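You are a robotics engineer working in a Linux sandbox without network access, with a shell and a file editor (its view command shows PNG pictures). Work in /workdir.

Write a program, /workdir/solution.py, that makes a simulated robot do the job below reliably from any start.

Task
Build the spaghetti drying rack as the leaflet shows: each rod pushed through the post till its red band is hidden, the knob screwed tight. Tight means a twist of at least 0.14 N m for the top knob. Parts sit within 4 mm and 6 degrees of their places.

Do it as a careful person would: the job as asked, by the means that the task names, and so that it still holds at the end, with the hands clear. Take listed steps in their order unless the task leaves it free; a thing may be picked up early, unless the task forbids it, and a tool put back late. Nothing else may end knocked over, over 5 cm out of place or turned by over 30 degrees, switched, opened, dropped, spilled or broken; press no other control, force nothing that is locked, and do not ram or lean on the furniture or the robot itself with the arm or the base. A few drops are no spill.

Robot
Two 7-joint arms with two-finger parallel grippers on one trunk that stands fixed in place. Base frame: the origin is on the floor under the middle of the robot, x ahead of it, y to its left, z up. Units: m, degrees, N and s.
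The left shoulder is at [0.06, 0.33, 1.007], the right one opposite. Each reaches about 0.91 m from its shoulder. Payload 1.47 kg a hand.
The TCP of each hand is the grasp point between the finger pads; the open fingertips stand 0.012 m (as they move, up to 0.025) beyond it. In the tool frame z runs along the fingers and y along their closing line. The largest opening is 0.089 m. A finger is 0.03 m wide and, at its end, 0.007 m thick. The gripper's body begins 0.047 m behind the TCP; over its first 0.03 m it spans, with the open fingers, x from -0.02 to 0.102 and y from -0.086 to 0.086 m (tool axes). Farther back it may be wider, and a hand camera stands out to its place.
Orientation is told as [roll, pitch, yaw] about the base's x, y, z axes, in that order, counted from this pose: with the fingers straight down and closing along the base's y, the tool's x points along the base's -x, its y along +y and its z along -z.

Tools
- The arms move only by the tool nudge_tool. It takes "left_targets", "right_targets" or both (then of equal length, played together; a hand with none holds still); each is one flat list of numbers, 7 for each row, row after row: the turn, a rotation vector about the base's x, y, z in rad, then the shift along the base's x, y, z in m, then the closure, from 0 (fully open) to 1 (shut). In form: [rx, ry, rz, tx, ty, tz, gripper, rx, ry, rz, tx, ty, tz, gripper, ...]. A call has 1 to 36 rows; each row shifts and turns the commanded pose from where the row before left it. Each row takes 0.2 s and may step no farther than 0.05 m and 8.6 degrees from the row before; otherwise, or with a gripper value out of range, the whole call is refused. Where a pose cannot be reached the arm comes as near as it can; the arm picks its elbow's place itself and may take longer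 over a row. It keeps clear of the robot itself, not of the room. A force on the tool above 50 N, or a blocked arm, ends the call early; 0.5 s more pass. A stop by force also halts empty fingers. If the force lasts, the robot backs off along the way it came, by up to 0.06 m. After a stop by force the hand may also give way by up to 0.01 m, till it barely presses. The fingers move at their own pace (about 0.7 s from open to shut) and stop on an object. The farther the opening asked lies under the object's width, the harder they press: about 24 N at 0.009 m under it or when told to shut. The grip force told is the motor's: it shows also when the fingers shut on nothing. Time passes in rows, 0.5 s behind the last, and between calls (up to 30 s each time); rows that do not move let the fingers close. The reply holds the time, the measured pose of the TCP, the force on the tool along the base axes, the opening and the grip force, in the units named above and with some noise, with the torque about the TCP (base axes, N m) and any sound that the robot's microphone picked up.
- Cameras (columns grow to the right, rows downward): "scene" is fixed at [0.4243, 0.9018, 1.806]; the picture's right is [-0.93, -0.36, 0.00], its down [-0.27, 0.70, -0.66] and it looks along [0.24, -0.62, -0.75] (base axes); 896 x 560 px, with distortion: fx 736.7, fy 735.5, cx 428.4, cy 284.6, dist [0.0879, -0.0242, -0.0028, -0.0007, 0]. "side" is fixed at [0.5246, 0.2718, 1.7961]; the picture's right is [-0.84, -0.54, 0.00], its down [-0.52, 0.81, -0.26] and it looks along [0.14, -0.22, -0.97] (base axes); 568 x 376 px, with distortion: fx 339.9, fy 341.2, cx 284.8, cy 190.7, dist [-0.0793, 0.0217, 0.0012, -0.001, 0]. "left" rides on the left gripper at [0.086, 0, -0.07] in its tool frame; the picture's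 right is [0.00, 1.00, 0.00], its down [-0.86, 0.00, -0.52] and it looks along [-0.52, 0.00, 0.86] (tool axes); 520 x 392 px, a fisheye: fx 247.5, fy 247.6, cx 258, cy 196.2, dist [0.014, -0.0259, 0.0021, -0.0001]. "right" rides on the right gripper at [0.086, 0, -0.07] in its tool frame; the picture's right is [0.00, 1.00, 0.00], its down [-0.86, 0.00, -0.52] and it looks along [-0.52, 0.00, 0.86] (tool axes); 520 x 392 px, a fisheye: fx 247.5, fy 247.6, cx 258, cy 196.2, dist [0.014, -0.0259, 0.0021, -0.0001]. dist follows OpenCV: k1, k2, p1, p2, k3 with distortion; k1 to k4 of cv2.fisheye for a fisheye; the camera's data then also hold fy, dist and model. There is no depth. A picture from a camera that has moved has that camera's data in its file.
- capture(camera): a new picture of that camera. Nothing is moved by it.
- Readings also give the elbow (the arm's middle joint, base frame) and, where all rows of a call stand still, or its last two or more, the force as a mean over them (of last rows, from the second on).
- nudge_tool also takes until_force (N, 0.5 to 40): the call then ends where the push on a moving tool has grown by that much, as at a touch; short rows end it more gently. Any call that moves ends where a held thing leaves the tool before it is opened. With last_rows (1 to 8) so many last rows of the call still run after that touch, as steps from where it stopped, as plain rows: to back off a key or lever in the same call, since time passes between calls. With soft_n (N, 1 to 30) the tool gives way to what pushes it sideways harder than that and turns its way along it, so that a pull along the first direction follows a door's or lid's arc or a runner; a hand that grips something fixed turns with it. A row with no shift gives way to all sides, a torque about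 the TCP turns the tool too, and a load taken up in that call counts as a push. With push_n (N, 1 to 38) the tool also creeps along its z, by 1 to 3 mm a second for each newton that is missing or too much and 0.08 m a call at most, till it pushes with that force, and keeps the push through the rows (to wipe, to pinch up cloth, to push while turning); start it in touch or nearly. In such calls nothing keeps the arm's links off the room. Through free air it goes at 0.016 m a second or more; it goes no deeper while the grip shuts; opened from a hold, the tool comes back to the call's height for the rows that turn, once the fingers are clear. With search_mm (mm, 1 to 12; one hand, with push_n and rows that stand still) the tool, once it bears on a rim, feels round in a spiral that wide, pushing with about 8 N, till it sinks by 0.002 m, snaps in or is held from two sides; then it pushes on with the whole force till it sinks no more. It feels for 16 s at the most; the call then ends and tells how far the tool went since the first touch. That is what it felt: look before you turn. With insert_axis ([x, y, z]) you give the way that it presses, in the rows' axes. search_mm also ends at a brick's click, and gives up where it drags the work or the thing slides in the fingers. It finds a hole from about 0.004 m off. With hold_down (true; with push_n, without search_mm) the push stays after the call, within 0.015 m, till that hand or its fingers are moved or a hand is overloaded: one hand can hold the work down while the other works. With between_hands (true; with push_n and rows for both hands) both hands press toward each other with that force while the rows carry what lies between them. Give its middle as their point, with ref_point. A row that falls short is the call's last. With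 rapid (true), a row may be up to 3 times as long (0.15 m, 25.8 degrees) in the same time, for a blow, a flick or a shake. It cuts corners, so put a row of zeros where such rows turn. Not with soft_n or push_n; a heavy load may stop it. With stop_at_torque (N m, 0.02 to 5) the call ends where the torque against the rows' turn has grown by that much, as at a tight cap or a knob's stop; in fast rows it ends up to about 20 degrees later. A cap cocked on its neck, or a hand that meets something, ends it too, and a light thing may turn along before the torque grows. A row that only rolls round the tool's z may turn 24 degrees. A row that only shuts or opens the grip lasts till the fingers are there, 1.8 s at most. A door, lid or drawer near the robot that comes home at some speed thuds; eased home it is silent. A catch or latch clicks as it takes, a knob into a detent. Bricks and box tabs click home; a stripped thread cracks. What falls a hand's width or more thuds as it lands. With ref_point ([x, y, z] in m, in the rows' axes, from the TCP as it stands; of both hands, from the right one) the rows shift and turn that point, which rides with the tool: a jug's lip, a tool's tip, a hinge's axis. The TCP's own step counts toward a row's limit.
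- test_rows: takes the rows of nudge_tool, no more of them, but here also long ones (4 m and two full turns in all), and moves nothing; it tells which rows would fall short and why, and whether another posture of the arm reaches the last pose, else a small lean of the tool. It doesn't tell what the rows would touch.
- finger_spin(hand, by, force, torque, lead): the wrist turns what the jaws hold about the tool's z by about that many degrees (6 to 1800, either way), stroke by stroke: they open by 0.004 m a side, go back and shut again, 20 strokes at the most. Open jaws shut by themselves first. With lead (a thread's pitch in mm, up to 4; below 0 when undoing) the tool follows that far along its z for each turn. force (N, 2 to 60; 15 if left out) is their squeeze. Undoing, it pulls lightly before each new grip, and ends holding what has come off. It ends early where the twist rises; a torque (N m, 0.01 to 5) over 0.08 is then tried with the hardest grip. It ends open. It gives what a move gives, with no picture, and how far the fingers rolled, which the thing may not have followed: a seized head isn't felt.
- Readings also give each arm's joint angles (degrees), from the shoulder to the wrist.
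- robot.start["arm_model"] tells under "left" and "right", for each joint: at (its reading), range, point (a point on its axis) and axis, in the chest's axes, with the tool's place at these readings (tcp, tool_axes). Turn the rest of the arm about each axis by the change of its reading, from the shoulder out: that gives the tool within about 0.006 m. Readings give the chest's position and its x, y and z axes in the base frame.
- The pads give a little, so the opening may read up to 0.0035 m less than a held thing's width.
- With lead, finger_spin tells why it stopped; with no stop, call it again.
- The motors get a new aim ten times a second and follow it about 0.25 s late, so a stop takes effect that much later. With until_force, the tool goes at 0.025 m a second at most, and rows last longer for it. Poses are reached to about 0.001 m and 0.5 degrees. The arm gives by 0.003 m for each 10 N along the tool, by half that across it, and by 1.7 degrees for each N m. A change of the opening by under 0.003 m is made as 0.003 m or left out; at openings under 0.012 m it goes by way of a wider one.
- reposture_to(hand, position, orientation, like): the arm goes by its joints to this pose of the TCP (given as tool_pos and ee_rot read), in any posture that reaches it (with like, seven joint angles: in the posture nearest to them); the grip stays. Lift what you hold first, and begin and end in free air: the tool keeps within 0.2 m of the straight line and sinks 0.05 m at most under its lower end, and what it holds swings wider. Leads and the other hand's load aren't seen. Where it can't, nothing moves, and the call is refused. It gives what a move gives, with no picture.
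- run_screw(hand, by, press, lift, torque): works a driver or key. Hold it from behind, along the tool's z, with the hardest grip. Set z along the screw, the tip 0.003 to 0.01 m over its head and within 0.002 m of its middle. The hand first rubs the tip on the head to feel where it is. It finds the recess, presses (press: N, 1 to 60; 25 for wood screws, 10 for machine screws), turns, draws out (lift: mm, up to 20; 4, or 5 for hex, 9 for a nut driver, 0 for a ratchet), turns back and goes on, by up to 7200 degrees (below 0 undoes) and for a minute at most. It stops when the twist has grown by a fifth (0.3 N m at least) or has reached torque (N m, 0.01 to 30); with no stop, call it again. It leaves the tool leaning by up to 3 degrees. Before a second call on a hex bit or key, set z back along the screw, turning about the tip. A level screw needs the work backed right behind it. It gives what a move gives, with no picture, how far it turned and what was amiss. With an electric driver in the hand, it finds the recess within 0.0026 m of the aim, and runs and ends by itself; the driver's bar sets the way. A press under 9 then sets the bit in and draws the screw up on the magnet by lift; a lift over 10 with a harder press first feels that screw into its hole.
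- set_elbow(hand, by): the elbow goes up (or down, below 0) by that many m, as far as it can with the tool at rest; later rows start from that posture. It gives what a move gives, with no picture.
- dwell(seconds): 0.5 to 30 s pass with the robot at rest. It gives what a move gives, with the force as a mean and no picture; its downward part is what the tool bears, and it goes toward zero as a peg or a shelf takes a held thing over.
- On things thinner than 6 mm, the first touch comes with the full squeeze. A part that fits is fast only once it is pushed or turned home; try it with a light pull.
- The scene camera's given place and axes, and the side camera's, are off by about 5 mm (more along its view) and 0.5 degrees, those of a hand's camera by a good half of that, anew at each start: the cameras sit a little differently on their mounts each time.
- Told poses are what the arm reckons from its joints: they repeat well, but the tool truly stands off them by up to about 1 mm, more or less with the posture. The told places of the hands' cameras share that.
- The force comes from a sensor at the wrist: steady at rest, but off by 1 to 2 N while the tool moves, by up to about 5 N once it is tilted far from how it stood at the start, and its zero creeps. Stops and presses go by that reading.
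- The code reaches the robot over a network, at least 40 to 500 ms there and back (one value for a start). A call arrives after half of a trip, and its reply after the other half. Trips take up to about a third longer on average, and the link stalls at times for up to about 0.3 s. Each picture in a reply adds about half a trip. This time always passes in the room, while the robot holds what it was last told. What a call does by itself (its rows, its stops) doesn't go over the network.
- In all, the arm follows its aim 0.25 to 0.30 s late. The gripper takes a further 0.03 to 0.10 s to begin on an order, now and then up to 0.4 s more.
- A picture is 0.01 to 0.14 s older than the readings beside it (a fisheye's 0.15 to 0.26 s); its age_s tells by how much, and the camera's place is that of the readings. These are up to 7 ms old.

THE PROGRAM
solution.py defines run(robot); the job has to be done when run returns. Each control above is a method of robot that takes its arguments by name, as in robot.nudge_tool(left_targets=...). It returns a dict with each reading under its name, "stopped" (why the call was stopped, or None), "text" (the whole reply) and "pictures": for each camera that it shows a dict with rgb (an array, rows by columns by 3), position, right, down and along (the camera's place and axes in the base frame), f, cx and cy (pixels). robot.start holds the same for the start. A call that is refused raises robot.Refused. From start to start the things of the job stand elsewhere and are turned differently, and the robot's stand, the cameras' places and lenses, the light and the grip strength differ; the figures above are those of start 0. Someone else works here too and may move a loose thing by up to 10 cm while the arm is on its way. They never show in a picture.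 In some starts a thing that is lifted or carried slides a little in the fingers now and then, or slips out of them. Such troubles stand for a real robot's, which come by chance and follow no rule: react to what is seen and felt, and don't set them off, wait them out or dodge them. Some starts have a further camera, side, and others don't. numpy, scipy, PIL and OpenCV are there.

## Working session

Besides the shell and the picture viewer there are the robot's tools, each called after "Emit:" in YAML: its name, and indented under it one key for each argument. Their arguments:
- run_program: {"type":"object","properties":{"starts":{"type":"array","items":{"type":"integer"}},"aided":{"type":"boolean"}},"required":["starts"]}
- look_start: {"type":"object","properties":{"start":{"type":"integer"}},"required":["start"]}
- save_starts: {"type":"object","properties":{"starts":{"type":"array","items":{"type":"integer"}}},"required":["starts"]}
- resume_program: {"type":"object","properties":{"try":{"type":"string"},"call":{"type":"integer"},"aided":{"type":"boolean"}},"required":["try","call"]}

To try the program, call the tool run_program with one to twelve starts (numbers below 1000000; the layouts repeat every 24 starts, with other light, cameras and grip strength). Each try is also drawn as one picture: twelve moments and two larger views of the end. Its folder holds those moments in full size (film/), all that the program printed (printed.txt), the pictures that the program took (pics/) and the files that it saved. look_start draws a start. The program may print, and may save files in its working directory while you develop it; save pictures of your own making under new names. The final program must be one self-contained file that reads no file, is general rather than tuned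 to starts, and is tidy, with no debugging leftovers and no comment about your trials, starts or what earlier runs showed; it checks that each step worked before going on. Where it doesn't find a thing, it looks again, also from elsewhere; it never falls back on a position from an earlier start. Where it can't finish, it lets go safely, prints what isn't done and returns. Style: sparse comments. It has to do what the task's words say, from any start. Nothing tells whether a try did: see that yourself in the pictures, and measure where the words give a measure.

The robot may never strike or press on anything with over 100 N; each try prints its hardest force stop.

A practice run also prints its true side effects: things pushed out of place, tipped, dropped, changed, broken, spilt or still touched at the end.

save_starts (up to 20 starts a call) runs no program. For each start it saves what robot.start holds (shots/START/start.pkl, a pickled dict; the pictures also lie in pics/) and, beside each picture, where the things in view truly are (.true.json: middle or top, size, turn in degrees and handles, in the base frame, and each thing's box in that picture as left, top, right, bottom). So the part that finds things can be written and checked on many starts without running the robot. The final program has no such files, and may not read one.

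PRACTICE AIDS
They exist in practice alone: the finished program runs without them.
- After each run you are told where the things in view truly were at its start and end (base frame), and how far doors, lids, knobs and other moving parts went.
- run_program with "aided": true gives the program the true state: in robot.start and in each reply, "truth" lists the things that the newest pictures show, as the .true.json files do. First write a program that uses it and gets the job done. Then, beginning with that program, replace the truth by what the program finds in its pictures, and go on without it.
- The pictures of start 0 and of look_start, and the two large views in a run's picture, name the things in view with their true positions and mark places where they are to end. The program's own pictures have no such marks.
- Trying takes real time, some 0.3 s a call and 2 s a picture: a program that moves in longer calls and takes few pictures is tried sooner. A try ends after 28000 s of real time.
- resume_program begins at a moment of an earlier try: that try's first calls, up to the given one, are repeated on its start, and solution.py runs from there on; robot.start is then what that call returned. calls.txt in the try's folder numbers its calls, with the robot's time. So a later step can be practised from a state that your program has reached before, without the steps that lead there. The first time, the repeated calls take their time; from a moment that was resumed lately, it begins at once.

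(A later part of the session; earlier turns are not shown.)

Emit:
run_program:
  starts: [264,265,266,267,268,269,270,271,272,273,274,275]

```text
start 264: the program ran to its end; ended at 1404 s after 705 calls; force stops 0; side effects: none; picture: runs/047_start264/film.png
truly, at the start (base frame, m): lower foot middle [0.714, 0.094, 0.754], turned -84.0 degrees; upper foot middle [0.732, 0.325, 0.762], turned 0.0 degrees; rack post middle [0.701, 0.421, 0.766], turned -90.0 degrees; drying rod middle [0.671, -0.12, 0.766], turned 13.0 degrees; drying rod middle [0.677, -0.148, 0.766], turned 13.0 degrees; drying rod middle [0.684, -0.176, 0.766], turned 13.0 degrees; drying rod middle [0.69, -0.205, 0.766], turned 13.0 degrees; drying rod middle [0.697, -0.234, 0.766], turned 13.0 degrees; drying rod middle [0.703, -0.261, 0.766], turned 13.0 degrees; drying rod middle [0.71, -0.289, 0.766], turned 13.0 degrees; drying rod middle [0.716, -0.319, 0.766], turned 13.0 degrees; drying rod middle [0.723, -0.346, 0.766], turned 13.0 degrees; top knob middle [0.542, 0.214, 0.758], turned 117.0 degrees; rod board middle [0.697, -0.233, 0.753], turned -77.0 degrees; post board middle [0.7, 0.37, 0.751], turned -90.0 degrees
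truly, at the end (base frame, m): lower foot middle [0.602, 0.105, 0.754], turned -179.0 degrees; upper foot middle [0.602, 0.105, 0.754], turned 91.0 degrees; rack post middle [0.602, 0.105, 0.903], turned 2.0 degrees; drying rod middle [0.602, 0.104, 0.866], turned -79.0 degrees; drying rod middle [0.602, 0.105, 0.887], turned -59.0 degrees; drying rod middle [0.602, 0.105, 0.908], turned -39.0 degrees; drying rod middle [0.601, 0.105, 0.929], turned -19.0 degrees; drying rod middle [0.601, 0.105, 0.95], turned 1.0 degrees; drying rod middle [0.601, 0.105, 0.971], turned 21.0 degrees; drying rod middle [0.601, 0.104, 0.992], turned 41.0 degrees; drying rod middle [0.602, 0.105, 1.013], turned 61.0 degrees; drying rod middle [0.602, 0.105, 1.034], turned 81.0 degrees; top knob middle [0.602, 0.105, 1.072], turned 27.0 degrees; rod board middle [0.696, -0.234, 0.753], turned -77.0 degrees; post board middle [0.7, 0.37, 0.751], turned -90.0 degrees
The rack is built and the knob is tight.

start 265: the program ran to its end; ended at 1502 s after 742 calls; force stops 0; side effects: none; picture: runs/047_start265/film.png
truly, at the start (base frame, m): lower foot middle [0.726, 0.093, 0.754], turned -91.0 degrees; upper foot middle [0.761, 0.287, 0.762], turned -11.0 degrees; rack post middle [0.7, 0.421, 0.766], turned -90.0 degrees; drying rod middle [0.72, -0.084, 0.766], turned -3.0 degrees; drying rod middle [0.719, -0.113, 0.766], turned -3.0 degrees; drying rod middle [0.717, -0.142, 0.766], turned -3.0 degrees; drying rod middle [0.716, -0.171, 0.766], turned -3.0 degrees; drying rod middle [0.715, -0.201, 0.766], turned -3.0 degrees; drying rod middle [0.714, -0.229, 0.766], turned -3.0 degrees; drying rod middle [0.712, -0.258, 0.766], turned -3.0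 degrees; drying rod middle [0.711, -0.288, 0.766], turned -3.0 degrees; drying rod middle [0.71, -0.316, 0.766], turned -3.0 degrees; top knob middle [0.551, 0.281, 0.766], turned 70.0 degrees
truly, at the end (base frame, m): lower foot middle [0.589, 0.111, 0.754], turned 3.0 degrees; upper foot middle [0.589, 0.111, 0.754], turned 92.0 degrees; rack post middle [0.589, 0.111, 0.903], turned 3.0 degrees; drying rod middle [0.589, 0.11, 0.866], turned -78.0 degrees; drying rod middle [0.589, 0.111, 0.887], turned -58.0 degrees; drying rod middle [0.589, 0.111, 0.908], turned -37.0 degrees; drying rod middle [0.589, 0.111, 0.929], turned -17.0 degrees; drying rod middle [0.59, 0.111, 0.95], turned 2.0 degrees; drying rod middle [0.589, 0.111, 0.971], turned 23.0 degrees; drying rod middle [0.589, 0.111, 0.992], turned 44.0 degrees; drying rod middle [0.589, 0.111, 1.013], turned 62.0 degrees; drying rod middle [0.589, 0.111, 1.034], turned 83.0 degrees; top knob middle [0.589, 0.111, 1.072], turned 71.0 degrees; post board middle [0.7, 0.37, 0.751], turned -90.0 degrees; rod board middle [0.714, -0.199, 0.753], turned -93.0 degrees
The rack is built and the knob is tight.

start 266: the program ran to its end; ended at 2229 s after 2405 calls; force stops 0; side effects: none; picture: runs/047_start266/film.png
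truly, at the start (base frame, m): lower foot middle [0.719, 0.102, 0.754], turned -101.0 degrees; upper foot middle [0.722, 0.329, 0.762], turned 1.0 degrees; rack post middle [0.689, 0.425, 0.766], turned -89.0 degrees; drying rod middle [0.721, -0.115, 0.766], turned -18.0 degrees; drying rod middle [0.712, -0.143, 0.766], turned -18.0 degrees; drying rod middle [0.704, -0.17, 0.766], turned -18.0 degrees; drying rod middle [0.695, -0.198, 0.766], turned -18.0 degrees; drying rod middle [0.686, -0.227, 0.766], turned -18.0 degrees; drying rod middle [0.677, -0.253, 0.766], turned -18.0 degrees; drying rod middle [0.668, -0.281, 0.766], turned -18.0 degrees; drying rod middle [0.659, -0.31, 0.766], turned -18.0 degrees; drying rod middle [0.651, -0.336, 0.766], turned -18.0 degrees; top knob middle [0.547, 0.326, 0.766], turned -179.0 degrees; rod board middle [0.686, -0.226, 0.753], turned -108.0 degrees
truly, at the end (base frame, m): lower foot middle [0.724, 0.04, 0.754], turned -146.0 degrees; upper foot middle [0.724, 0.04, 0.754], turned -56.0 degrees; rack post middle [0.724, 0.04, 0.903], turned -147.0 degrees; drying rod middle [0.721, -0.115, 0.766], turned -18.0 degrees; drying rod middle [0.712, -0.143, 0.766], turned -18.0 degrees; drying rod middle [0.704, -0.171, 0.766], turned -18.0 degrees; drying rod middle [0.695, -0.198, 0.766], turned -18.0 degrees; drying rod middle [0.686, -0.227, 0.766], turned -18.0 degrees; drying rod middle [0.677, -0.253, 0.766], turned -18.0 degrees; drying rod middle [0.668, -0.281, 0.766], turned -18.0 degrees; drying rod middle [0.659, -0.31, 0.766], turned -18.0 degrees; drying rod middle [0.651, -0.336, 0.766], turned -18.0 degrees; top knob middle [0.547, 0.326, 0.766], turned -179.0 degrees; post board middle [0.689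, 0.373, 0.751], turned -89.0 degrees; rod board middle [0.686, -0.226, 0.753], turned -108.0 degrees
truly, parts that move: brown carton back bottom flap turns from 90 (shut) to 0 (open) degrees: 0 at the start, 0 to 0 on the way, 0 at the end; brown carton left bottom flap turns from 90 (shut) to 0 (open) degrees: 0 at the start, 0 to 0 on the way, 0 at the end
Trouble with the upper foot: the left hand did not arrive (stopped in row 4 (left hand): the held thing left the tool; the commanded pose is now the measured one).
Trouble with the upper foot: the upper foot does not go in.
Trouble with the upper foot: the upper foot does not go in.
Trouble with the upper foot: the upper foot does not go in.
Trouble with the upper foot: the upper foot does not go in.
Trouble with the upper foot: the upper foot does not go in.
Trouble with the upper foot: the upper foot is not in sight.
Trouble with the upper foot: the left hand did not arrive (out of reach).
Trouble with rod 1: no free way for the left hand.
Trouble with rod 1: no free way for the left hand.
Trouble with rod 1: no free way for the left hand.
Trouble with rod 1: no free way for the left hand.
Trouble with rod 1: no free way for the left hand.
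Trouble with rod 1: no free way for the left hand.
Trouble with rod 1: no free way for the left hand.
Trouble with rod 1: no free way for the left hand.
Trouble with rod 1: no free way for the left hand.
Trouble with rod 1: no free way for the left hand.
Not done: rod 1 and what follows it.

start 267: the program ran to its end; ended at 1190 s after 678 calls; force stops 0; side effects: none; picture: runs/047_start267/film.png
truly, at the start (base frame, m): lower foot middle [0.735, 0.121, 0.754], turned -75.0 degrees; upper foot middle [0.726, 0.328, 0.762], turned 3.0 degrees; rack post middle [0.69, 0.423, 0.766], turned -87.0 degrees; drying rod middle [0.742, -0.136, 0.766], turned -11.0 degrees; drying rod middle [0.737, -0.165, 0.766], turned -11.0 degrees; drying rod middle [0.732, -0.193, 0.766], turned -11.0 degrees; drying rod middle [0.726, -0.222, 0.766], turned -11.0 degrees; drying rod middle [0.721, -0.252, 0.766], turned -11.0 degrees; drying rod middle [0.715, -0.279, 0.766], turned -11.0 degrees; drying rod middle [0.71, -0.307, 0.766], turned -11.0 degrees; drying rod middle [0.705, -0.337, 0.766], turned -11.0 degrees; drying rod middle [0.699, -0.364, 0.766], turned -11.0 degrees; top knob middle [0.524, 0.339, 0.766], turned 123.0 degrees; tumbler middle [0.416, -0.764, 0.674], turned 180.0 degrees
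truly, at the end (base frame, m): lower foot middle [0.602, 0.11, 0.754], turned -178.0 degrees; upper foot middle [0.602, 0.11, 0.754], turned 92.0 degrees; rack post middle [0.602, 0.11, 0.903], turned 3.0 degrees; drying rod middle [0.602, 0.11, 0.866], turned -75.0 degrees; drying rod middle [0.602, 0.111, 0.887], turned -55.0 degrees; drying rod middle [0.602, 0.11, 0.908], turned -35.0 degrees; drying rod middle [0.602, 0.11, 0.929], turned -15.0 degrees; drying rod middle [0.603, 0.11, 0.95], turned 4.0 degrees; drying rod middle [0.602, 0.11, 0.971], turned 24.0 degrees; drying rod middle [0.602, 0.11, 0.992], turned 44.0 degrees; drying rod middle [0.602, 0.109, 1.013], turned 63.0 degrees; drying rod middle [0.602, 0.111, 1.034], turned 83.0 degrees; top knob middle [0.602, 0.11, 1.072], turned 126.0 degrees; post board middle [0.692, 0.372, 0.751], turned -87.0 degrees; rod board middle [0.72, -0.25, 0.753], turned -101.0 degrees
truly, parts that move: brown carton back bottom flap turns from 90 (shut) to 0 (open) degrees: 0 at the start, 0 to 0 on the way, 0 at the end
The rack is built and the knob is tight.

start 268: the program ran to its end; ended at 1272 s after 743 calls; force stops 0; side effects: none; picture: runs/047_start268/film.png
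truly, at the start (base frame, m): lower foot middle [0.704, 0.117, 0.754], turned -111.0 degrees; upper foot middle [0.732, 0.325, 0.762], turned 0.0 degrees; rack post middle [0.701, 0.421, 0.766], turned -90.0 degrees; drying rod middle [0.632, -0.151, 0.766], turned 15.0 degrees; drying rod middle [0.639, -0.179, 0.766], turned 15.0 degrees; drying rod middle [0.647, -0.207, 0.766], turned 15.0 degrees; drying rod middle [0.654, -0.235, 0.766], turned 15.0 degrees; drying rod middle [0.662, -0.265, 0.766], turned 15.0 degrees; drying rod middle [0.669, -0.291, 0.766], turned 15.0 degrees; drying rod middle [0.677, -0.319, 0.766], turned 15.0 degrees; drying rod middle [0.685, -0.349, 0.766], turned 15.0 degrees; drying rod middle [0.692, -0.375, 0.766], turned 15.0 degrees; top knob middle [0.534, 0.354, 0.766], turned -74.0 degrees; rod board middle [0.662, -0.264, 0.753], turned -75.0 degrees; post board middle [0.7, 0.37, 0.751], turned -90.0 degrees
truly, at the end (base frame, m): lower foot middle [0.596, 0.117, 0.754], turned -3.0 degrees; upper foot middle [0.596, 0.117, 0.754], turned 87.0 degrees; rack post middle [0.596, 0.117, 0.903], turned -2.0 degrees; drying rod middle [0.596, 0.117, 0.866], turned -83.0 degrees; drying rod middle [0.596, 0.117, 0.887], turned -62.0 degrees; drying rod middle [0.596, 0.118, 0.908], turned -42.0 degrees; drying rod middle [0.596, 0.117, 0.929], turned -22.0 degrees; drying rod middle [0.596, 0.117, 0.95], turned -2.0 degrees; drying rod middle [0.597, 0.117, 0.971], turned 18.0 degrees; drying rod middle [0.596, 0.117, 0.992], turned 37.0 degrees; drying rod middle [0.596, 0.117, 1.013], turned 58.0 degrees; drying rod middle [0.596, 0.117, 1.034], turned 78.0 degrees; top knob middle [0.596, 0.117, 1.072], turned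 -74.0 degrees; rod board middle [0.661, -0.263, 0.753], turned -75.0 degrees; post board middle [0.7, 0.37, 0.751], turned -90.0 degrees
The rack is built and the knob is tight.

start 269: the program ran to its end; ended at 1595 s after 932 calls; force stops 0; side effects: drier knob on the floor; picture: runs/047_start269/film.png
truly, at the start (base frame, m): lower foot middle [0.737, -0.006, 0.754], turned -111.0 degrees; upper foot middle [0.73, 0.224, 0.762], turned -1.0 degrees; rack post middle [0.701, 0.321, 0.766], turned -91.0 degrees; drying rod middle [0.733, -0.22, 0.766], turned -13.0 degrees; drying rod middle [0.727, -0.248, 0.766], turned -13.0 degrees; drying rod middle [0.72, -0.276, 0.766], turned -13.0 degrees; drying rod middle [0.714, -0.305, 0.766], turned -13.0 degrees; drying rod middle [0.707, -0.334, 0.766], turned -13.0 degrees; drying rod middle [0.701, -0.361, 0.766], turned -13.0 degrees; drying rod middle [0.695, -0.39, 0.766], turned -13.0 degrees; drying rod middle [0.688, -0.419, 0.766], turned -13.0 degrees; drying rod middle [0.682, -0.446, 0.766], turned -13.0 degrees; top knob middle [0.564, 0.27, 0.766], turned 159.0 degrees; post board middle [0.7, 0.27, 0.751], turned -91.0 degrees
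truly, at the end (base frame, m): lower foot middle [0.586, 0.034, 0.754], turned 3.0 degrees; upper foot middle [0.586, 0.034, 0.754], turned 93.0 degrees; rack post middle [0.586, 0.034, 0.903], turned 2.0 degrees; drying rod middle [0.586, 0.033, 0.866], turned -78.0 degrees; drying rod middle [0.586, 0.034, 0.887], turned -58.0 degrees; drying rod middle [0.586, 0.034, 0.908], turned -38.0 degrees; drying rod middle [0.586, 0.034, 0.929], turned -18.0 degrees; drying rod middle [0.586, 0.034, 0.95], turned 2.0 degrees; drying rod middle [0.587, 0.034, 0.971], turned 22.0 degrees; drying rod middle [0.586, 0.034, 0.992], turned 41.0 degrees; drying rod middle [0.586, 0.034, 1.013], turned 61.0 degrees; drying rod middle [0.586, 0.034, 1.034], turned 81.0 degrees; top knob middle [0.053, 0.998, 0.018], turned -119.0 degrees; rod board middle [0.706, -0.334, 0.753], turned -103.0 degrees; post board middle [0.7, 0.27, 0.751], turned -91.0 degrees
Trouble with the knob: the left hand did not arrive (stopped in row 11 (left hand): the held thing left the tool; the commanded pose is now the measured one).
Trouble with the knob: the knob is not in sight.
Trouble with the knob: the knob is not in sight.
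Trouble with the knob: the knob is not in sight.
Trouble with the knob: the knob is not in sight.
Trouble with the knob: the knob is not in sight.
Trouble with the knob: the knob is not in sight.
Trouble with the knob: the knob is not in sight.
Trouble with the knob: the knob is not in sight.
Trouble with the knob: the knob is not in sight.
Not done: the knob and what follows it.

start 270: the program ran to its end; ended at 1901 s after 1123 calls; force stops 0; side effects: drier knob on the floor; picture: runs/047_start270/film.png
truly, at the start (base frame, m): lower foot middle [0.727, 0.044, 0.754], turned -85.0 degrees; upper foot middle [0.729, 0.27, 0.762], turned 1.0 degrees; rack post middle [0.695, 0.366, 0.766], turned -89.0 degrees; drying rod middle [0.728, -0.159, 0.766], turned -2.0 degrees; drying rod middle [0.727, -0.188, 0.766], turned -2.0 degrees; drying rod middle [0.726, -0.217, 0.766], turned -2.0 degrees; drying rod middle [0.725, -0.246, 0.766], turned -2.0 degrees; drying rod middle [0.724, -0.276, 0.766], turned -2.0 degrees; drying rod middle [0.723, -0.304, 0.766], turned -2.0 degrees; drying rod middle [0.722, -0.333, 0.766], turned -2.0 degrees; drying rod middle [0.72, -0.363, 0.766], turned -2.0 degrees; drying rod middle [0.719, -0.391, 0.766], turned -2.0 degrees; top knob middle [0.547, 0.225, 0.766], turned 170.0 degrees; post board middle [0.696, 0.314, 0.751], turned -89.0 degrees
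truly, at the end (base frame, m): lower foot middle [0.601, 0.059, 0.754], turned -174.0 degrees; upper foot middle [0.601, 0.059, 0.754], turned 96.0 degrees; rack post middle [0.601, 0.059, 0.904], turned 5.0 degrees; drying rod middle [0.601, 0.059, 0.866], turned -77.0 degrees; drying rod middle [0.601, 0.059, 0.887], turned -57.0 degrees; drying rod middle [0.601, 0.059, 0.908], turned -37.0 degrees; drying rod middle [0.601, 0.059, 0.929], turned -17.0 degrees; drying rod middle [0.601, 0.059, 0.95], turned 3.0 degrees; drying rod middle [0.601, 0.059, 0.971], turned 23.0 degrees; drying rod middle [0.602, 0.059, 0.992], turned 43.0 degrees; drying rod middle [0.601, 0.059, 1.013], turned 63.0 degrees; drying rod middle [0.601, 0.059, 1.034], turned 85.0 degrees; top knob middle [0.925, 0.725, 0.017], turned 87.0 degrees; post board middle [0.696, 0.314, 0.751], turned -89.0 degrees; rod board middle [0.723, -0.272, 0.753], turned -93.0 degrees
Trouble with rod 2: the right hand did not arrive (stopped in row 6 (right hand): the held thing left the tool; the commanded pose is now the measured one).
Trouble with rod 5: the right hand did not arrive (stopped in row 6 (right hand): the held thing left the tool; the commanded pose is now the measured one).
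Trouble with the knob: the left hand did not arrive (stopped in row 17 (left hand): the held thing left the tool; the commanded pose is now the measured one).
Trouble with the knob: the knob is not in sight.
Trouble with the knob: the knob is not in sight.
Trouble with the knob: the knob is not in sight.
Trouble with the knob: the knob is not in sight.
Trouble with the knob: the knob is not in sight.
Trouble with the knob: the knob is not in sight.
Trouble with the knob: the knob is not in sight.
Trouble with the knob: the knob is not in sight.
Trouble with the knob: the knob is not in sight.
Not done: the knob and what follows it.

start 271: the program ran to its end; ended at 1636 s after 794 calls; force stops 0; side effects: none; picture: runs/047_start271/film.png
truly, at the start (base frame, m): lower foot middle [0.708, 0.097, 0.754], turned -71.0 degrees; upper foot middle [0.732, 0.325, 0.762], turned 0.0 degrees; rack post middle [0.701, 0.421, 0.766], turned -90.0 degrees; drying rod middle [0.669, -0.147, 0.766], turned 18.0 degrees; drying rod middle [0.678, -0.174, 0.766], turned 18.0 degrees; drying rod middle [0.687, -0.202, 0.766], turned 18.0 degrees; drying rod middle [0.696, -0.23, 0.766], turned 18.0 degrees; drying rod middle [0.705, -0.259, 0.766], turned 18.0 degrees; drying rod middle [0.713, -0.285, 0.766], turned 18.0 degrees; drying rod middle [0.722, -0.313, 0.766], turned 18.0 degrees; drying rod middle [0.731, -0.342, 0.766], turned 18.0 degrees; drying rod middle [0.739, -0.368, 0.766], turned 18.0 degrees; top knob middle [0.544, 0.208, 0.758], turned 51.0 degrees; post board middle [0.7, 0.37, 0.751], turned -90.0 degrees; tumbler middle [0.416, -0.764, 0.674], turned 180.0 degrees
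truly, at the end (base frame, m): lower foot middle [0.601, 0.112, 0.754], turned -177.0 degrees; upper foot middle [0.601, 0.112, 0.754], turned 93.0 degrees; rack post middle [0.601, 0.112, 0.903], turned 3.0 degrees; drying rod middle [0.601, 0.113, 0.866], turned -78.0 degrees; drying rod middle [0.601, 0.111, 0.887], turned -58.0 degrees; drying rod middle [0.6, 0.113, 0.908], turned -38.0 degrees; drying rod middle [0.601, 0.112, 0.929], turned -18.0 degrees; drying rod middle [0.6, 0.112, 0.95], turned 2.0 degrees; drying rod middle [0.601, 0.112, 0.971], turned 22.0 degrees; drying rod middle [0.601, 0.112, 0.992], turned 42.0 degrees; drying rod middle [0.601, 0.112, 1.013], turned 62.0 degrees; drying rod middle [0.601, 0.112, 1.034], turned 83.0 degrees; top knob middle [0.601, 0.112, 1.072], turned 65.0 degrees; rod board middle [0.703, -0.258, 0.753], turned -73.0 degrees; post board middle [0.7, 0.37, 0.751], turned -90.0 degrees
Trouble with standing the knob up before the lower foot: the knob is not where it was.
Trouble with standing the knob up before the lower foot: the knob does not sit well in the fingers.
The rack is built and the knob is tight.

start 272: the program ran to its end; ended at 1740 s after 1029 calls; force stops 0; side effects: drier knob on the floor; picture: runs/047_start272/film.png
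truly, at the start (base frame, m): lower foot middle [0.766, 0.075, 0.754], turned -89.0 degrees; upper foot middle [0.782, 0.275, 0.762], turned 0.0 degrees; rack post middle [0.751, 0.371, 0.766], turned -90.0 degrees; drying rod middle [0.748, -0.166, 0.766], turned -13.0 degrees; drying rod middle [0.742, -0.194, 0.766], turned -13.0 degrees; drying rod middle [0.735, -0.223, 0.766], turned -13.0 degrees; drying rod middle [0.728, -0.251, 0.766], turned -13.0 degrees; drying rod middle [0.721, -0.28, 0.766], turned -13.0 degrees; drying rod middle [0.715, -0.307, 0.766], turned -13.0 degrees; drying rod middle [0.708, -0.335, 0.766], turned -13.0 degrees; drying rod middle [0.701, -0.365, 0.766], turned -13.0 degrees; drying rod middle [0.695, -0.392, 0.766], turned -13.0 degrees; top knob middle [0.607, 0.165, 0.758], turned -42.0 degrees
truly, at the end (base frame, m): lower foot middle [0.585, 0.036, 0.754], turned -178.0 degrees; upper foot middle [0.585, 0.035, 0.754], turned 92.0 degrees; rack post middle [0.585, 0.035, 0.903], turned 2.0 degrees; drying rod middle [0.585, 0.036, 0.866], turned -80.0 degrees; drying rod middle [0.585, 0.035, 0.887], turned -60.0 degrees; drying rod middle [0.584, 0.036, 0.908], turned -40.0 degrees; drying rod middle [0.585, 0.035, 0.929], turned -20.0 degrees; drying rod middle [0.584, 0.035, 0.95], turned 0.0 degrees; drying rod middle [0.585, 0.035, 0.971], turned 20.0 degrees; drying rod middle [0.585, 0.035, 0.992], turned 40.0 degrees; drying rod middle [0.585, 0.035, 1.013], turned 60.0 degrees; drying rod middle [0.585, 0.035, 1.034], turned 81.0 degrees; top knob middle [1.043, 0.727, 0.017], turned -68.0 degrees; rod board middle [0.721, -0.279, 0.753], turned -103.0 degrees; post board middle [0.75, 0.32, 0.751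], turned -90.0 degrees
Trouble with standing the knob up before the lower foot: the left hand did not arrive (stopped in row 11 (left hand): the held thing left the tool; the commanded pose is now the measured one).
Trouble with the knob: the knob is not in sight.
Trouble with the knob: the knob is not in sight.
Trouble with the knob: the knob is not in sight.
Trouble with the knob: the knob is not in sight.
Trouble with the knob: the knob is not in sight.
Trouble with the knob: the knob is not in sight.
Trouble with the knob: the knob is not in sight.
Trouble with the knob: the knob is not in sight.
Trouble with the knob: the knob is not in sight.
Trouble with the knob: the knob is not in sight.
Not done: the knob and what follows it.

start 273: the program ran to its end; ended at 1199 s after 733 calls; force stops 0; side effects: none; picture: runs/047_start273/film.png
truly, at the start (base frame, m): lower foot middle [0.733, 0.104, 0.754], turned -107.0 degrees; upper foot middle [0.732, 0.325, 0.762], turned 0.0 degrees; rack post middle [0.701, 0.421, 0.766], turned -90.0 degrees; drying rod middle [0.654, -0.099, 0.766], turned 0.0 degrees; drying rod middle [0.654, -0.128, 0.766], turned 0.0 degrees; drying rod middle [0.654, -0.157, 0.766], turned 0.0 degrees; drying rod middle [0.655, -0.186, 0.766], turned 0.0 degrees; drying rod middle [0.655, -0.217, 0.766], turned 0.0 degrees; drying rod middle [0.655, -0.244, 0.766], turned 0.0 degrees; drying rod middle [0.655, -0.273, 0.766], turned 0.0 degrees; drying rod middle [0.655, -0.304, 0.766], turned 0.0 degrees; drying rod middle [0.656, -0.331, 0.766], turned 0.0 degrees; top knob middle [0.531, 0.334, 0.766], turned -174.0 degrees; post board middle [0.7, 0.37, 0.751], turned -90.0 degrees; rod board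 middle [0.655, -0.216, 0.753], turned -90.0 degrees
truly, at the end (base frame, m): lower foot middle [0.601, 0.112, 0.754], turned -2.0 degrees; upper foot middle [0.601, 0.112, 0.754], turned 89.0 degrees; rack post middle [0.601, 0.112, 0.903], turned 0.0 degrees; drying rod middle [0.601, 0.112, 0.866], turned -80.0 degrees; drying rod middle [0.601, 0.112, 0.887], turned -60.0 degrees; drying rod middle [0.6, 0.112, 0.908], turned -40.0 degrees; drying rod middle [0.601, 0.112, 0.929], turned -20.0 degrees; drying rod middle [0.602, 0.112, 0.95], turned 0.0 degrees; drying rod middle [0.6, 0.112, 0.971], turned 20.0 degrees; drying rod middle [0.602, 0.113, 0.992], turned 40.0 degrees; drying rod middle [0.601, 0.112, 1.013], turned 60.0 degrees; drying rod middle [0.601, 0.112, 1.034], turned 80.0 degrees; top knob middle [0.601, 0.112, 1.072], turned -170.0 degrees; rod board middle [0.654, -0.215, 0.753], turned -90.0 degrees; post board middle [0.7, 0.37, 0.751], turned -90.0 degrees
Trouble with rod 8: the right hand did not arrive (stopped in row 5 (right hand): the held thing left the tool; the commanded pose is now the measured one).
The rack is built and the knob is tight.

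start 274: the program ran to its end; ended at 1391 s after 688 calls; force stops 0; side effects: none; picture: runs/047_start274/film.png
truly, at the start (base frame, m): lower foot middle [0.732, 0.002, 0.754], turned -90.0 degrees; upper foot middle [0.732, 0.225, 0.762], turned 0.0 degrees; rack post middle [0.701, 0.321, 0.766], turned -90.0 degrees; drying rod middle [0.638, -0.217, 0.766], turned 11.0 degrees; drying rod middle [0.644, -0.245, 0.766], turned 11.0 degrees; drying rod middle [0.649, -0.274, 0.766], turned 11.0 degrees; drying rod middle [0.655, -0.302, 0.766], turned 11.0 degrees; drying rod middle [0.661, -0.332, 0.766], turned 11.0 degrees; drying rod middle [0.667, -0.359, 0.766], turned 11.0 degrees; drying rod middle [0.672, -0.387, 0.766], turned 11.0 degrees; drying rod middle [0.678, -0.417, 0.766], turned 11.0 degrees; drying rod middle [0.684, -0.444, 0.766], turned 11.0 degrees; top knob middle [0.567, 0.27, 0.766], turned -83.0 degrees; rod board middle [0.661, -0.331, 0.753], turned -79.0 degrees; post board middle [0.7, 0.27, 0.751], turned -90.0 degrees
truly, at the end (base frame, m): lower foot middle [0.583, 0.037, 0.754], turned 180.0 degrees; upper foot middle [0.583, 0.037, 0.754], turned 89.0 degrees; rack post middle [0.583, 0.037, 0.903], turned 1.0 degrees; drying rod middle [0.583, 0.038, 0.866], turned -81.0 degrees; drying rod middle [0.583, 0.038, 0.887], turned -61.0 degrees; drying rod middle [0.583, 0.037, 0.908], turned -41.0 degrees; drying rod middle [0.583, 0.037, 0.929], turned -21.0 degrees; drying rod middle [0.584, 0.037, 0.95], turned -1.0 degrees; drying rod middle [0.582, 0.037, 0.971], turned 19.0 degrees; drying rod middle [0.583, 0.037, 0.992], turned 39.0 degrees; drying rod middle [0.583, 0.037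, 1.013], turned 59.0 degrees; drying rod middle [0.583, 0.037, 1.034], turned 80.0 degrees; top knob middle [0.583, 0.037, 1.072], turned -81.0 degrees; rod board middle [0.66, -0.332, 0.753], turned -78.0 degrees; post board middle [0.7, 0.27, 0.751], turned -90.0 degrees
The rack is built and the knob is tight.

start 275: the program ran to its end; ended at 1302 s after 697 calls; force stops 0; side effects: none; picture: runs/047_start275/film.png
truly, at the start (base frame, m): lower foot middle [0.717, 0.087, 0.754], turned -82.0 degrees; upper foot middle [0.732, 0.325, 0.762], turned 0.0 degrees; rack post middle [0.701, 0.421, 0.766], turned -90.0 degrees; drying rod middle [0.661, -0.12, 0.766], turned 5.0 degrees; drying rod middle [0.663, -0.149, 0.766], turned 5.0 degrees; drying rod middle [0.666, -0.177, 0.766], turned 5.0 degrees; drying rod middle [0.668, -0.206, 0.766], turned 5.0 degrees; drying rod middle [0.671, -0.237, 0.766], turned 5.0 degrees; drying rod middle [0.673, -0.264, 0.766], turned 5.0 degrees; drying rod middle [0.675, -0.293, 0.766], turned 5.0 degrees; drying rod middle [0.678, -0.323, 0.766], turned 5.0 degrees; drying rod middle [0.68, -0.351, 0.766], turned 5.0 degrees; top knob middle [0.548, 0.335, 0.766], turned 127.0 degrees; tumbler middle [0.416, -0.764, 0.674], turned 180.0 degrees
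truly, at the end (base frame, m): lower foot middle [0.599, 0.115, 0.754], turned 178.0 degrees; upper foot middle [0.599, 0.115, 0.754], turned 88.0 degrees; rack post middle [0.599, 0.115, 0.903], turned -1.0 degrees; drying rod middle [0.599, 0.114, 0.866], turned -82.0 degrees; drying rod middle [0.599, 0.115, 0.887], turned -62.0 degrees; drying rod middle [0.599, 0.114, 0.908], turned -42.0 degrees; drying rod middle [0.598, 0.115, 0.929], turned -21.0 degrees; drying rod middle [0.598, 0.115, 0.95], turned -2.0 degrees; drying rod middle [0.599, 0.115, 0.971], turned 18.0 degrees; drying rod middle [0.599, 0.115, 0.992], turned 38.0 degrees; drying rod middle [0.598, 0.114, 1.013], turned 58.0 degrees; drying rod middle [0.599, 0.114, 1.034], turned 78.0 degrees; top knob middle [0.599, 0.115, 1.072], turned 136.0 degrees; rod board middle [0.67, -0.234, 0.753], turned -86.0 degrees; post board middle [0.7, 0.369, 0.751], turned -90.0 degrees
The rack is built and the knob is tight.
```

```bash
cd /workdir; ls runs/047_start269 runs/047_start269/film; ls runs/047_start269/pics | wc -l; for s in 269 270 272 266; do echo == $s; grep -n -i 'left the tool\|held thing' runs/047_start$s/calls.txt | cut -c1-200; done; tail -3 runs/047_start269/calls.txt; sed -n '/    def take(/,/    def draw_near/p' src/f_work.py
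```

```text
runs/047_start269:
calls.txt
film
film.png
pics
printed.txt
solution.py

runs/047_start269/film:
00_0s.png
01_56s.png
02_123s.png
03_192s.png
04_305s.png
05_426s.png
06_649s.png
07_844s.png
08_1041s.png
09_1203s.png
10_1372s.png
11_1595s.png
454
== 269
== 270
== 272
== 266
930 1592.7 s test_rows
931 1594.1 s nudge_tool
932 1595.1 s nudge_tool
    def take(self, hand, body, grasps, opening):
        """Picks a loose part up by the first of the grasps (tool poses in its frame) that the fingers get to."""
        if not any(self.reach_down(hand, body, grasp, opening) for grasp in grasps):
            self.lose(body)
            raise Failed(f'the fingers met something above the {body.shape.name}')
        if not body.shape.grips[0] < self.grip(hand) < body.shape.grips[1]:
            self.grip(hand, opening)
            self.lose(body)
            raise Failed(f'the fingers missed the {body.shape.name}')
        self.came_from[hand], lift = (body.pose, opening), LOW if rolls(body, body.pose) else 0.04
        body.pose, body.hand = inv(self.tool(hand)) @ body.pose, hand
        self.go(hand, shift(z=lift) @ self.aim[hand], speed=0.1)
        self.check_hold(body)

    def let_go(self, body):
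        hand = body.hand
        body.pose, body.hand = body.world(self.tools()), None
        self.grip(hand, self.came_from.pop(hand)[1])

    def ferry(self, knob, place):
        """Carries the knob slowly and on end to its place, and tips it just above the table where there is room."""
        hand, goal = knob.hand, place @ inv(knob.pose)
        angles = np.linspace(0, tilt_of(goal) - tilt_of(self.aim[hand]), 10)

        def has_room(arc):
            return all(self.fits(hand, pose, self.width(hand)) for pose in arc) and self.reaches(hand, arc[0], arc[-1])

        if rolls(knob, knob.world(self.tools())):
            arc = [self.aim[hand] @ turn(EY, a, knob.middle) for a in angles]
            if has_room(arc) and self.can_follow(hand, arc):
                self.go(hand, *arc)
            self.go(hand, shift(z=0.04 - LOW) @ self.aim[hand], speed=SLOW)
        elif rolls(knob, place):
            arc = [shift(z=LOW) @ goal @ turn(EY, -a, knob.middle) for a in angles[::-1]]
            if has_room(arc):
                self.travel(hand, shift(z=0.04 - LOW) @ arc[0], SLOW)
                if self.can_follow(hand, arc):
                    return self.go(hand, *arc, speed=SLOW)
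        self.travel(hand, shift(z=0.04) @ goal, SLOW)

    def put(self, body, place):
        """Sets a held part down and takes the hand away."""
        hand = body.hand
        if isinstance(body.shape, Knob):
            self.ferry(body, place)
        else:
            self.travel(hand, shift(z=0.04) @ place @ inv(body.pose))
        self.check_hold(body)
        self.go(hand, shift(z=0.008) @ place @ inv(body.pose), speed=0.08)
        self.feel(hand, (0, 0, -0.014), 3, step=0.002)
        if self.width(hand) < 0.006:
            raise Failed(f'the {body.shape.name} slipped out')
        self.let_go(body)
        self.go(hand, shift(z=0.07) @ self.aim[hand], speed=0.12)
        body.pose = frame((*body.at[:2], place[2, 3]), place[:3, :3])

    def can_put(self, hand, body, pose, opening):
        return self.fits(hand, pose, opening, [body]) and self.reaches(hand, pose, shift(z=0.07) @ pose)

    def carry(self, body, options, first=LEFT):
        """Moves a loose part by the first of the options (grasp, opening, places) that a hand can manage."""
        for grasp, opening, places in options:
            for hand in (first, other_hand(first)):
                if self.can_take(hand, body, grasp, opening):
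                    for place in places:
                        if self.can_put(hand, body, place @ grasp, opening):
                            self.make_way(hand)
                            self.take(hand, body, [grasp], opening)
                            self.put(body, place)
                            return hand
        self.draw_near(body)
        raise Failed(f'the {body.shape.name} lay out of reach')

    def draw_near(self, body):
```

```bash
cd /workdir; for s in 269 270 272; do echo == $s; ls runs/047_start$s/pics | grep png | sed 's/.png//' | tr '\n' ' ' | fold -w 4000 | awk '{n=split($0,a," "); s=""; for(i=1;i<=n;i++) if (a[i] ~ /scene/) s=s" "a[i]; print n, s}'; done; grep -v test_rows runs/047_start272/calls.txt | sed -n 1,45p | awk '{printf "%s %s %s | ",$1,$2,$4}'; echo; sed -n '/    def travel(/,/    def approach/p' src/f_work.py; sed -n '/    def reach_down(/,/    def take(/p' src/f_work.py; grep -n 'KNOB' src/a_geom.py; grep -l 'held thing' runs/0[34]*/log.txt | wc -l; grep -h 'Trouble.*held thing' runs/0[34]*/log.txt | sed -E 's/Trouble with (.*): the (left|right) hand.*row ([0-9]+).*/\1 \3/' | sed -E 's/rod [0-9]/rod/' | sort | uniq -c | awk '{printf "%s; ",$0}' | sed 's/  */ /g'
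```

```text
== 269
227  000_scene 006_scene 655_scene 681_scene 715_scene 749_scene 783_scene 817_scene 851_scene 885_scene 919_scene 953_scene
== 270
251  000_scene 006_scene 1011_scene 1045_scene 1079_scene 1113_scene 1147_scene 365_scene 564_scene 845_scene 875_scene 909_scene 943_scene 977_scene
== 272
235  000_scene 006_scene 1017_scene 1051_scene 169_scene 761_scene 779_scene 813_scene 847_scene 881_scene 915_scene 949_scene 983_scene
1 4.1 reposture_to | 2 8.5 reposture_to | 3 9.1 capture | 4 9.8 capture | 5 10.6 capture | 7 24.5 nudge_tool | 8 25.1 capture | 10 29.9 nudge_tool | 11 30.9 nudge_tool | 12 31.5 capture | 64 52.6 nudge_tool | 65 53.2 capture | 67 56.6 nudge_tool | 68 59.2 nudge_tool | 69 64.4 reposture_to | 71 67.3 nudge_tool | 73 71.6 nudge_tool | 74 72.2 capture | 76 76.4 nudge_tool | 77 77.0 capture | 79 82.8 nudge_tool | 80 83.4 capture | 82 87.2 nudge_tool | 83 89.8 nudge_tool | 84 91.0 reposture_to | 86 93.9 nudge_tool | 88 127.7 nudge_tool | 89 128.3 capture | 91 132.4 nudge_tool | 92 133.0 capture | 94 140.3 nudge_tool | 95 141.5 nudge_tool | 96 142.1 capture | 97 143.9 nudge_tool | 98 144.6 capture | 99 146.2 nudge_tool | 100 148.6 nudge_tool | 101 150.6 nudge_tool | 102 152.7 nudge_tool | 103 153.3 capture | 106 162.2 nudge_tool | 107 164.7 nudge_tool | 109 170.4 nudge_tool | 110 171.1 capture | 111 172.7 nudge_tool | 
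    def travel(self, hand, goal, speed=SPEED):
        """Goes to the goal, and by another route from where a joint comes to its end."""
        for retries in (2, 1, 0):
            route = self.find_route(hand, goal)
            try:
                return self.go(hand, *route, speed=speed)
            except Failed:
                if self.stopped or not retries:
                    raise

    def approach(self, hand, goal):
    def reach_down(self, hand, body, grasp, opening):
        """Lowers the open fingers round a loose part; False if they meet something on the way."""
        self.approach(hand, shift(z=0.075) @ body.pose @ grasp)
        self.grip(hand, opening)
        views = [self.look(hand)]
        self.refit(views, body)
        self.go(hand, shift(z=0.035) @ body.pose @ grasp)
        self.refit(views + [self.look(hand)], body)
        goal = body.pose @ grasp
        self.go(hand, shift(z=0.03) @ goal, speed=0.05)
        for _ in range(2):
            self.feel(hand, (0, 0, (goal - self.aim[hand])[2, 3]), 4)
            if self.tool(hand)[2, 3] < goal[2, 3] + 0.004:
                return True
        self.go(hand, shift(z=0.06) @ goal, speed=0.1)
        return False

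    def take(self, hand, body, grasps, opening):
17:KNOB_R, NECK_R, BORE_R, KNOB_H = 0.0168, 0.013, 0.003, 0.037
18:KNOB_PROFILE = [(NECK_R, 0.0), (NECK_R, 0.015), (KNOB_R, 0.0185), (KNOB_R, 0.032), (0.012, KNOB_H)]
32
 1 rod 10; 1 rod 12; 3 rod 4; 12 rod 5; 16 rod 6; 1 rod 7; 1 rod 8; 2 rod 9; 1 standing the knob up before the lower foot 6; 1 the lower foot 13; 1 the lower foot 17; 3 the lower foot 19; 1 the lower foot 4; 2 the lower foot 5; 2 the lower foot 6; 2 the lower foot 7; 1 the lower foot 9; 1 the upper foot 7; 
```

```bash
cd /workdir; ls runs | tail -30; wc -l src/*.py; md5sum solution.py final_a.py; ls runs/047_start269 runs/047_start269/film | head -40
```

```text
045_start229
045_start230
045_start231
045_start232
045_start234
045_start236
045_start237
045_start240
045_start248
045_start259
046_start213
046_start224
046_start226
046_start227
046_start260
046_start261
046_start262
046_start263
047_start264
047_start265
047_start266
047_start267
047_start268
047_start269
047_start270
047_start271
047_start272
047_start273
047_start274
047_start275
   105 src/a_geom.py
   285 src/b_shapes.py
   205 src/c_fit.py
   261 src/d_find.py
   187 src/e_arm.py
   457 src/f_work.py
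   922 src/g_job.py
  2422 total
40f2441c237dd2e93d480d8f6d0da317  solution.py
40f2441c237dd2e93d480d8f6d0da317  final_a.py
runs/047_start269:
calls.txt
film
film.png
pics
printed.txt
solution.py

runs/047_start269/film:
00_0s.png
01_56s.png
02_123s.png
03_192s.png
04_305s.png
05_426s.png
06_649s.png
07_844s.png
08_1041s.png
09_1203s.png
10_1372s.png
11_1595s.png
```

```bash
cd /workdir; grep -n "def \|^class " src/g_job.py src/f_work.py src/e_arm.py
```

```text
src/g_job.py:17:def facing(place, held, heading):
src/g_job.py:23:def foot_grasps(foot, offsets=(0.045, 0.07, 0.09)):
src/g_job.py:30:def knob_hold(middle, heading, tilt):
src/g_job.py:34:def axis_grasp(body, height, sense, tilt, depth):
src/g_job.py:41:def corner_depth(tilt, under):
src/g_job.py:46:class Job(Workshop):
src/g_job.py:47:    def __init__(self, robot):
src/g_job.py:54:    def part(self, kind):
src/g_job.py:59:    def add(self, body):
src/g_job.py:65:    def fit_rack(self, views, reach=3):
src/g_job.py:81:    def seat_post(self):
src/g_job.py:87:    def seen_lead(self):
src/g_job.py:91:    def seek_rack(self, views):
src/g_job.py:105:    def post_top(self):
src/g_job.py:108:    def rods_in(self):
src/g_job.py:111:    def choose_site(self, movable=(LowerFoot, Knob)):
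src/g_job.py:127:    def handy(self, point):
src/g_job.py:132:    def tipping_place(self, knob):
src/g_job.py:142:    def waiting_places(self, knob):
src/g_job.py:149:    def knob_moves(self, knob):
src/g_job.py:168:    def knob_grasp(self, knob):
src/g_job.py:172:    def ready_knob(self):
src/g_job.py:193:    def bring(self, body, grasps, opening, hand, wanted):
src/g_job.py:207:    def lay_lower_foot(self):
src/g_job.py:222:    def lower_in(self, body, seat, depth, point, sight):
src/g_job.py:226:        def short():
src/g_job.py:244:    def upper_foot_grasp(self, foot):
src/g_job.py:247:    def cross_upper_foot(self):
src/g_job.py:256:        def seat():
src/g_job.py:259:        def sight():
src/g_job.py:275:    def see_cross(self, views):
src/g_job.py:282:    def turn_cross(self, degrees):
src/g_job.py:298:    def post_grasp(self, post):
src/g_job.py:302:    def stand_post(self):
src/g_job.py:316:        def seat():
src/g_job.py:319:        def both_views():
src/g_job.py:322:        def sight():
src/g_job.py:348:    def see_post(self, views):
src/g_job.py:356:    def over_post(self, heading, height):
src/g_job.py:359:    def grip_height(self):
src/g_job.py:363:    def hold_post(self, heading):
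src/g_job.py:375:    def spin_rack(self, degrees, lift=0.0):
src/g_job.py:399:    def turn_rack(self, line):
src/g_job.py:416:    def hole(self, k):
src/g_job.py:422:    def steady_post(self):
src/g_job.py:429:    def rod_grasps(self, rod):
src/g_job.py:440:    def rod_grasp(self, rod):
src/g_job.py:443:    def push_rod(self):
src/g_job.py:455:    def free_rod(self, rods):
src/g_job.py:466:    def shove(self, rods):
src/g_job.py:468:        def room(rod, grasp):
src/g_job.py:484:    def sight_rod(self, rod, reach):
src/g_job.py:489:    def raise_rod(self, onward):
src/g_job.py:498:    def present_rod(self, short_by):
src/g_job.py:515:    def thread_rod(self, rod):
src/g_job.py:519:        def short_by(distance, offset=0.0):
src/g_job.py:540:    def slide_rod(self, rod, idle):
src/g_job.py:545:        def left():
src/g_job.py:548:        def push(short):
src/g_job.py:573:    def leave_rod(self, rod):
src/g_job.py:591:    def see_rod(self, views):
src/g_job.py:601:    def measure_rods(self):
src/g_job.py:615:    def centre_rod(self, k, attempt):
src/g_job.py:620:        def end_grasp(sense, back=0.0):
src/g_job.py:623:        def awkward(hand, sense):
src/g_job.py:656:    def centre_rods(self):
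src/g_job.py:668:    def side_view(self):
src/g_job.py:672:    def way_to_stud(self, knob):
src/g_job.py:681:    def set_knob(self):
src/g_job.py:706:    def foot_end(self, arm):
src/g_job.py:710:    def foot_hold(self):
src/g_job.py:719:    def turn_for_hold(self):
src/g_job.py:727:    def hold_feet(self):
src/g_job.py:742:    def draw_rack(self):
src/g_job.py:758:    def tighten_knob(self):
src/g_job.py:784:    def see_knob(self, views):
src/g_job.py:792:    def survey(self, thorough):
src/g_job.py:823:    def sees_rack(self, views):
src/g_job.py:830:    def find_rack(self, views):
src/g_job.py:848:    def prepare(self):
src/g_job.py:855:    def leaflet_step(self):
src/g_job.py:870:    def next_step(self):
src/g_job.py:879:    def clear_hands(self):
src/g_job.py:886:    def build(self):
src/g_job.py:910:def run(robot):
src/f_work.py:13:def other_hand(hand):
src/f_work.py:17:def between(a, b):
src/f_work.py:24:def at_height(pose, z):
src/f_work.py:28:def tilt_of(pose):
src/f_work.py:32:def rolls(body, pose):
src/f_work.py:37:def resting_give(body):
src/f_work.py:46:def fit_mounts(views, parts, reach):
src/f_work.py:53:class Workshop(Arms):
src/f_work.py:56:    def __init__(self, robot):
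src/f_work.py:62:    def bodies(self):
src/f_work.py:65:    def parts(self, kind):
src/f_work.py:68:    def gaps(self, hand, pose, width=None, ignore=()):
src/f_work.py:77:    def clearance(self, hand, pose, width=None, ignore=()):
src/f_work.py:80:    def fits(self, hand, pose, width, ignore=()):
src/f_work.py:88:    def reaches(self, hand, *poses):
src/f_work.py:91:    def routes(self, hand, start, goal):
src/f_work.py:109:    def is_free(self, hand, poses, room, floor=0.0):
src/f_work.py:115:    def find_route(self, hand, goal):
src/f_work.py:128:    def travel(self, hand, goal, speed=SPEED):
src/f_work.py:138:    def approach(self, hand, goal):
src/f_work.py:149:    def withdraw(self, hand):
src/f_work.py:159:    def go_home(self, hand):
src/f_work.py:172:    def relax(self, hand):
src/f_work.py:181:    def close_views(self, hand, point, count, depth=0.14, sides=SIDES):
src/f_work.py:195:    def find_loose(self, views, shapes):
src/f_work.py:204:    def sift_loose(self):
src/f_work.py:208:    def lose(self, body):
src/f_work.py:213:    def calibrate(self):
src/f_work.py:245:    def first_look(self):
src/f_work.py:261:    def room(self, ignore=()):
src/f_work.py:270:    def spots(self, body, radius, near, offsets=((0, 0, 0),), from_edge=0.045):
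src/f_work.py:282:    def refit(self, views, body):
src/f_work.py:290:    def check_hold(self, body, views=None):
src/f_work.py:305:    def can_take(self, hand, body, grasp, opening):
src/f_work.py:312:    def reach_down(self, hand, body, grasp, opening):
src/f_work.py:329:    def take(self, hand, body, grasps, opening):
src/f_work.py:343:    def let_go(self, body):
src/f_work.py:348:    def ferry(self, knob, place):
src/f_work.py:353:        def has_room(arc):
src/f_work.py:369:    def put(self, body, place):
src/f_work.py:385:    def can_put(self, hand, body, pose, opening):
src/f_work.py:388:    def carry(self, body, options, first=LEFT):
src/f_work.py:402:    def draw_near(self, body):
src/f_work.py:427:    def make_way(self, hand):
src/f_work.py:430:    def rest(self, hand):
src/f_work.py:434:    def free_hand(self, hand):
src/f_work.py:448:    def put_back(self, body):
src/e_arm.py:10:class Chain:
src/e_arm.py:13:    def __init__(self, start, hand):
src/e_arm.py:21:    def forward(self, joints):
src/e_arm.py:29:    def descend(self, goal, joints, rounds=60):
src/e_arm.py:44:    def reaches(self, goal):
src/e_arm.py:57:class Arms:
src/e_arm.py:60:    def __init__(self, robot):
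src/e_arm.py:68:    def tool(self, hand):
src/e_arm.py:72:    def tools(self):
src/e_arm.py:75:    def width(self, hand):
src/e_arm.py:78:    def force(self, hand):
src/e_arm.py:81:    def joints(self, hand):
src/e_arm.py:84:    def strained(self, hand):
src/e_arm.py:88:    def call(self, control, **arguments):
src/e_arm.py:94:    def look(self, camera):
src/e_arm.py:105:    def rows(self, hand, poses):
src/e_arm.py:109:    def path(self, hand, goals, speed):
src/e_arm.py:120:    def can_follow(self, hand, goals):
src/e_arm.py:124:    def play(self, hand, poses, **options):
src/e_arm.py:134:    def move(self, hand, *goals, speed=SPEED):
src/e_arm.py:138:    def go(self, hand, *goals, speed=SPEED):
src/e_arm.py:147:    def home_in(self, hand, goal, point=(0, 0, 0), within=0.0004, free=None):
src/e_arm.py:159:    def feel(self, hand, way, force, step=0.004):
src/e_arm.py:165:    def push_to(self, hand, miss):
src/e_arm.py:171:    def grip(self, hand, width=0.0):
src/e_arm.py:176:    def repose(self, hand, goal):
```

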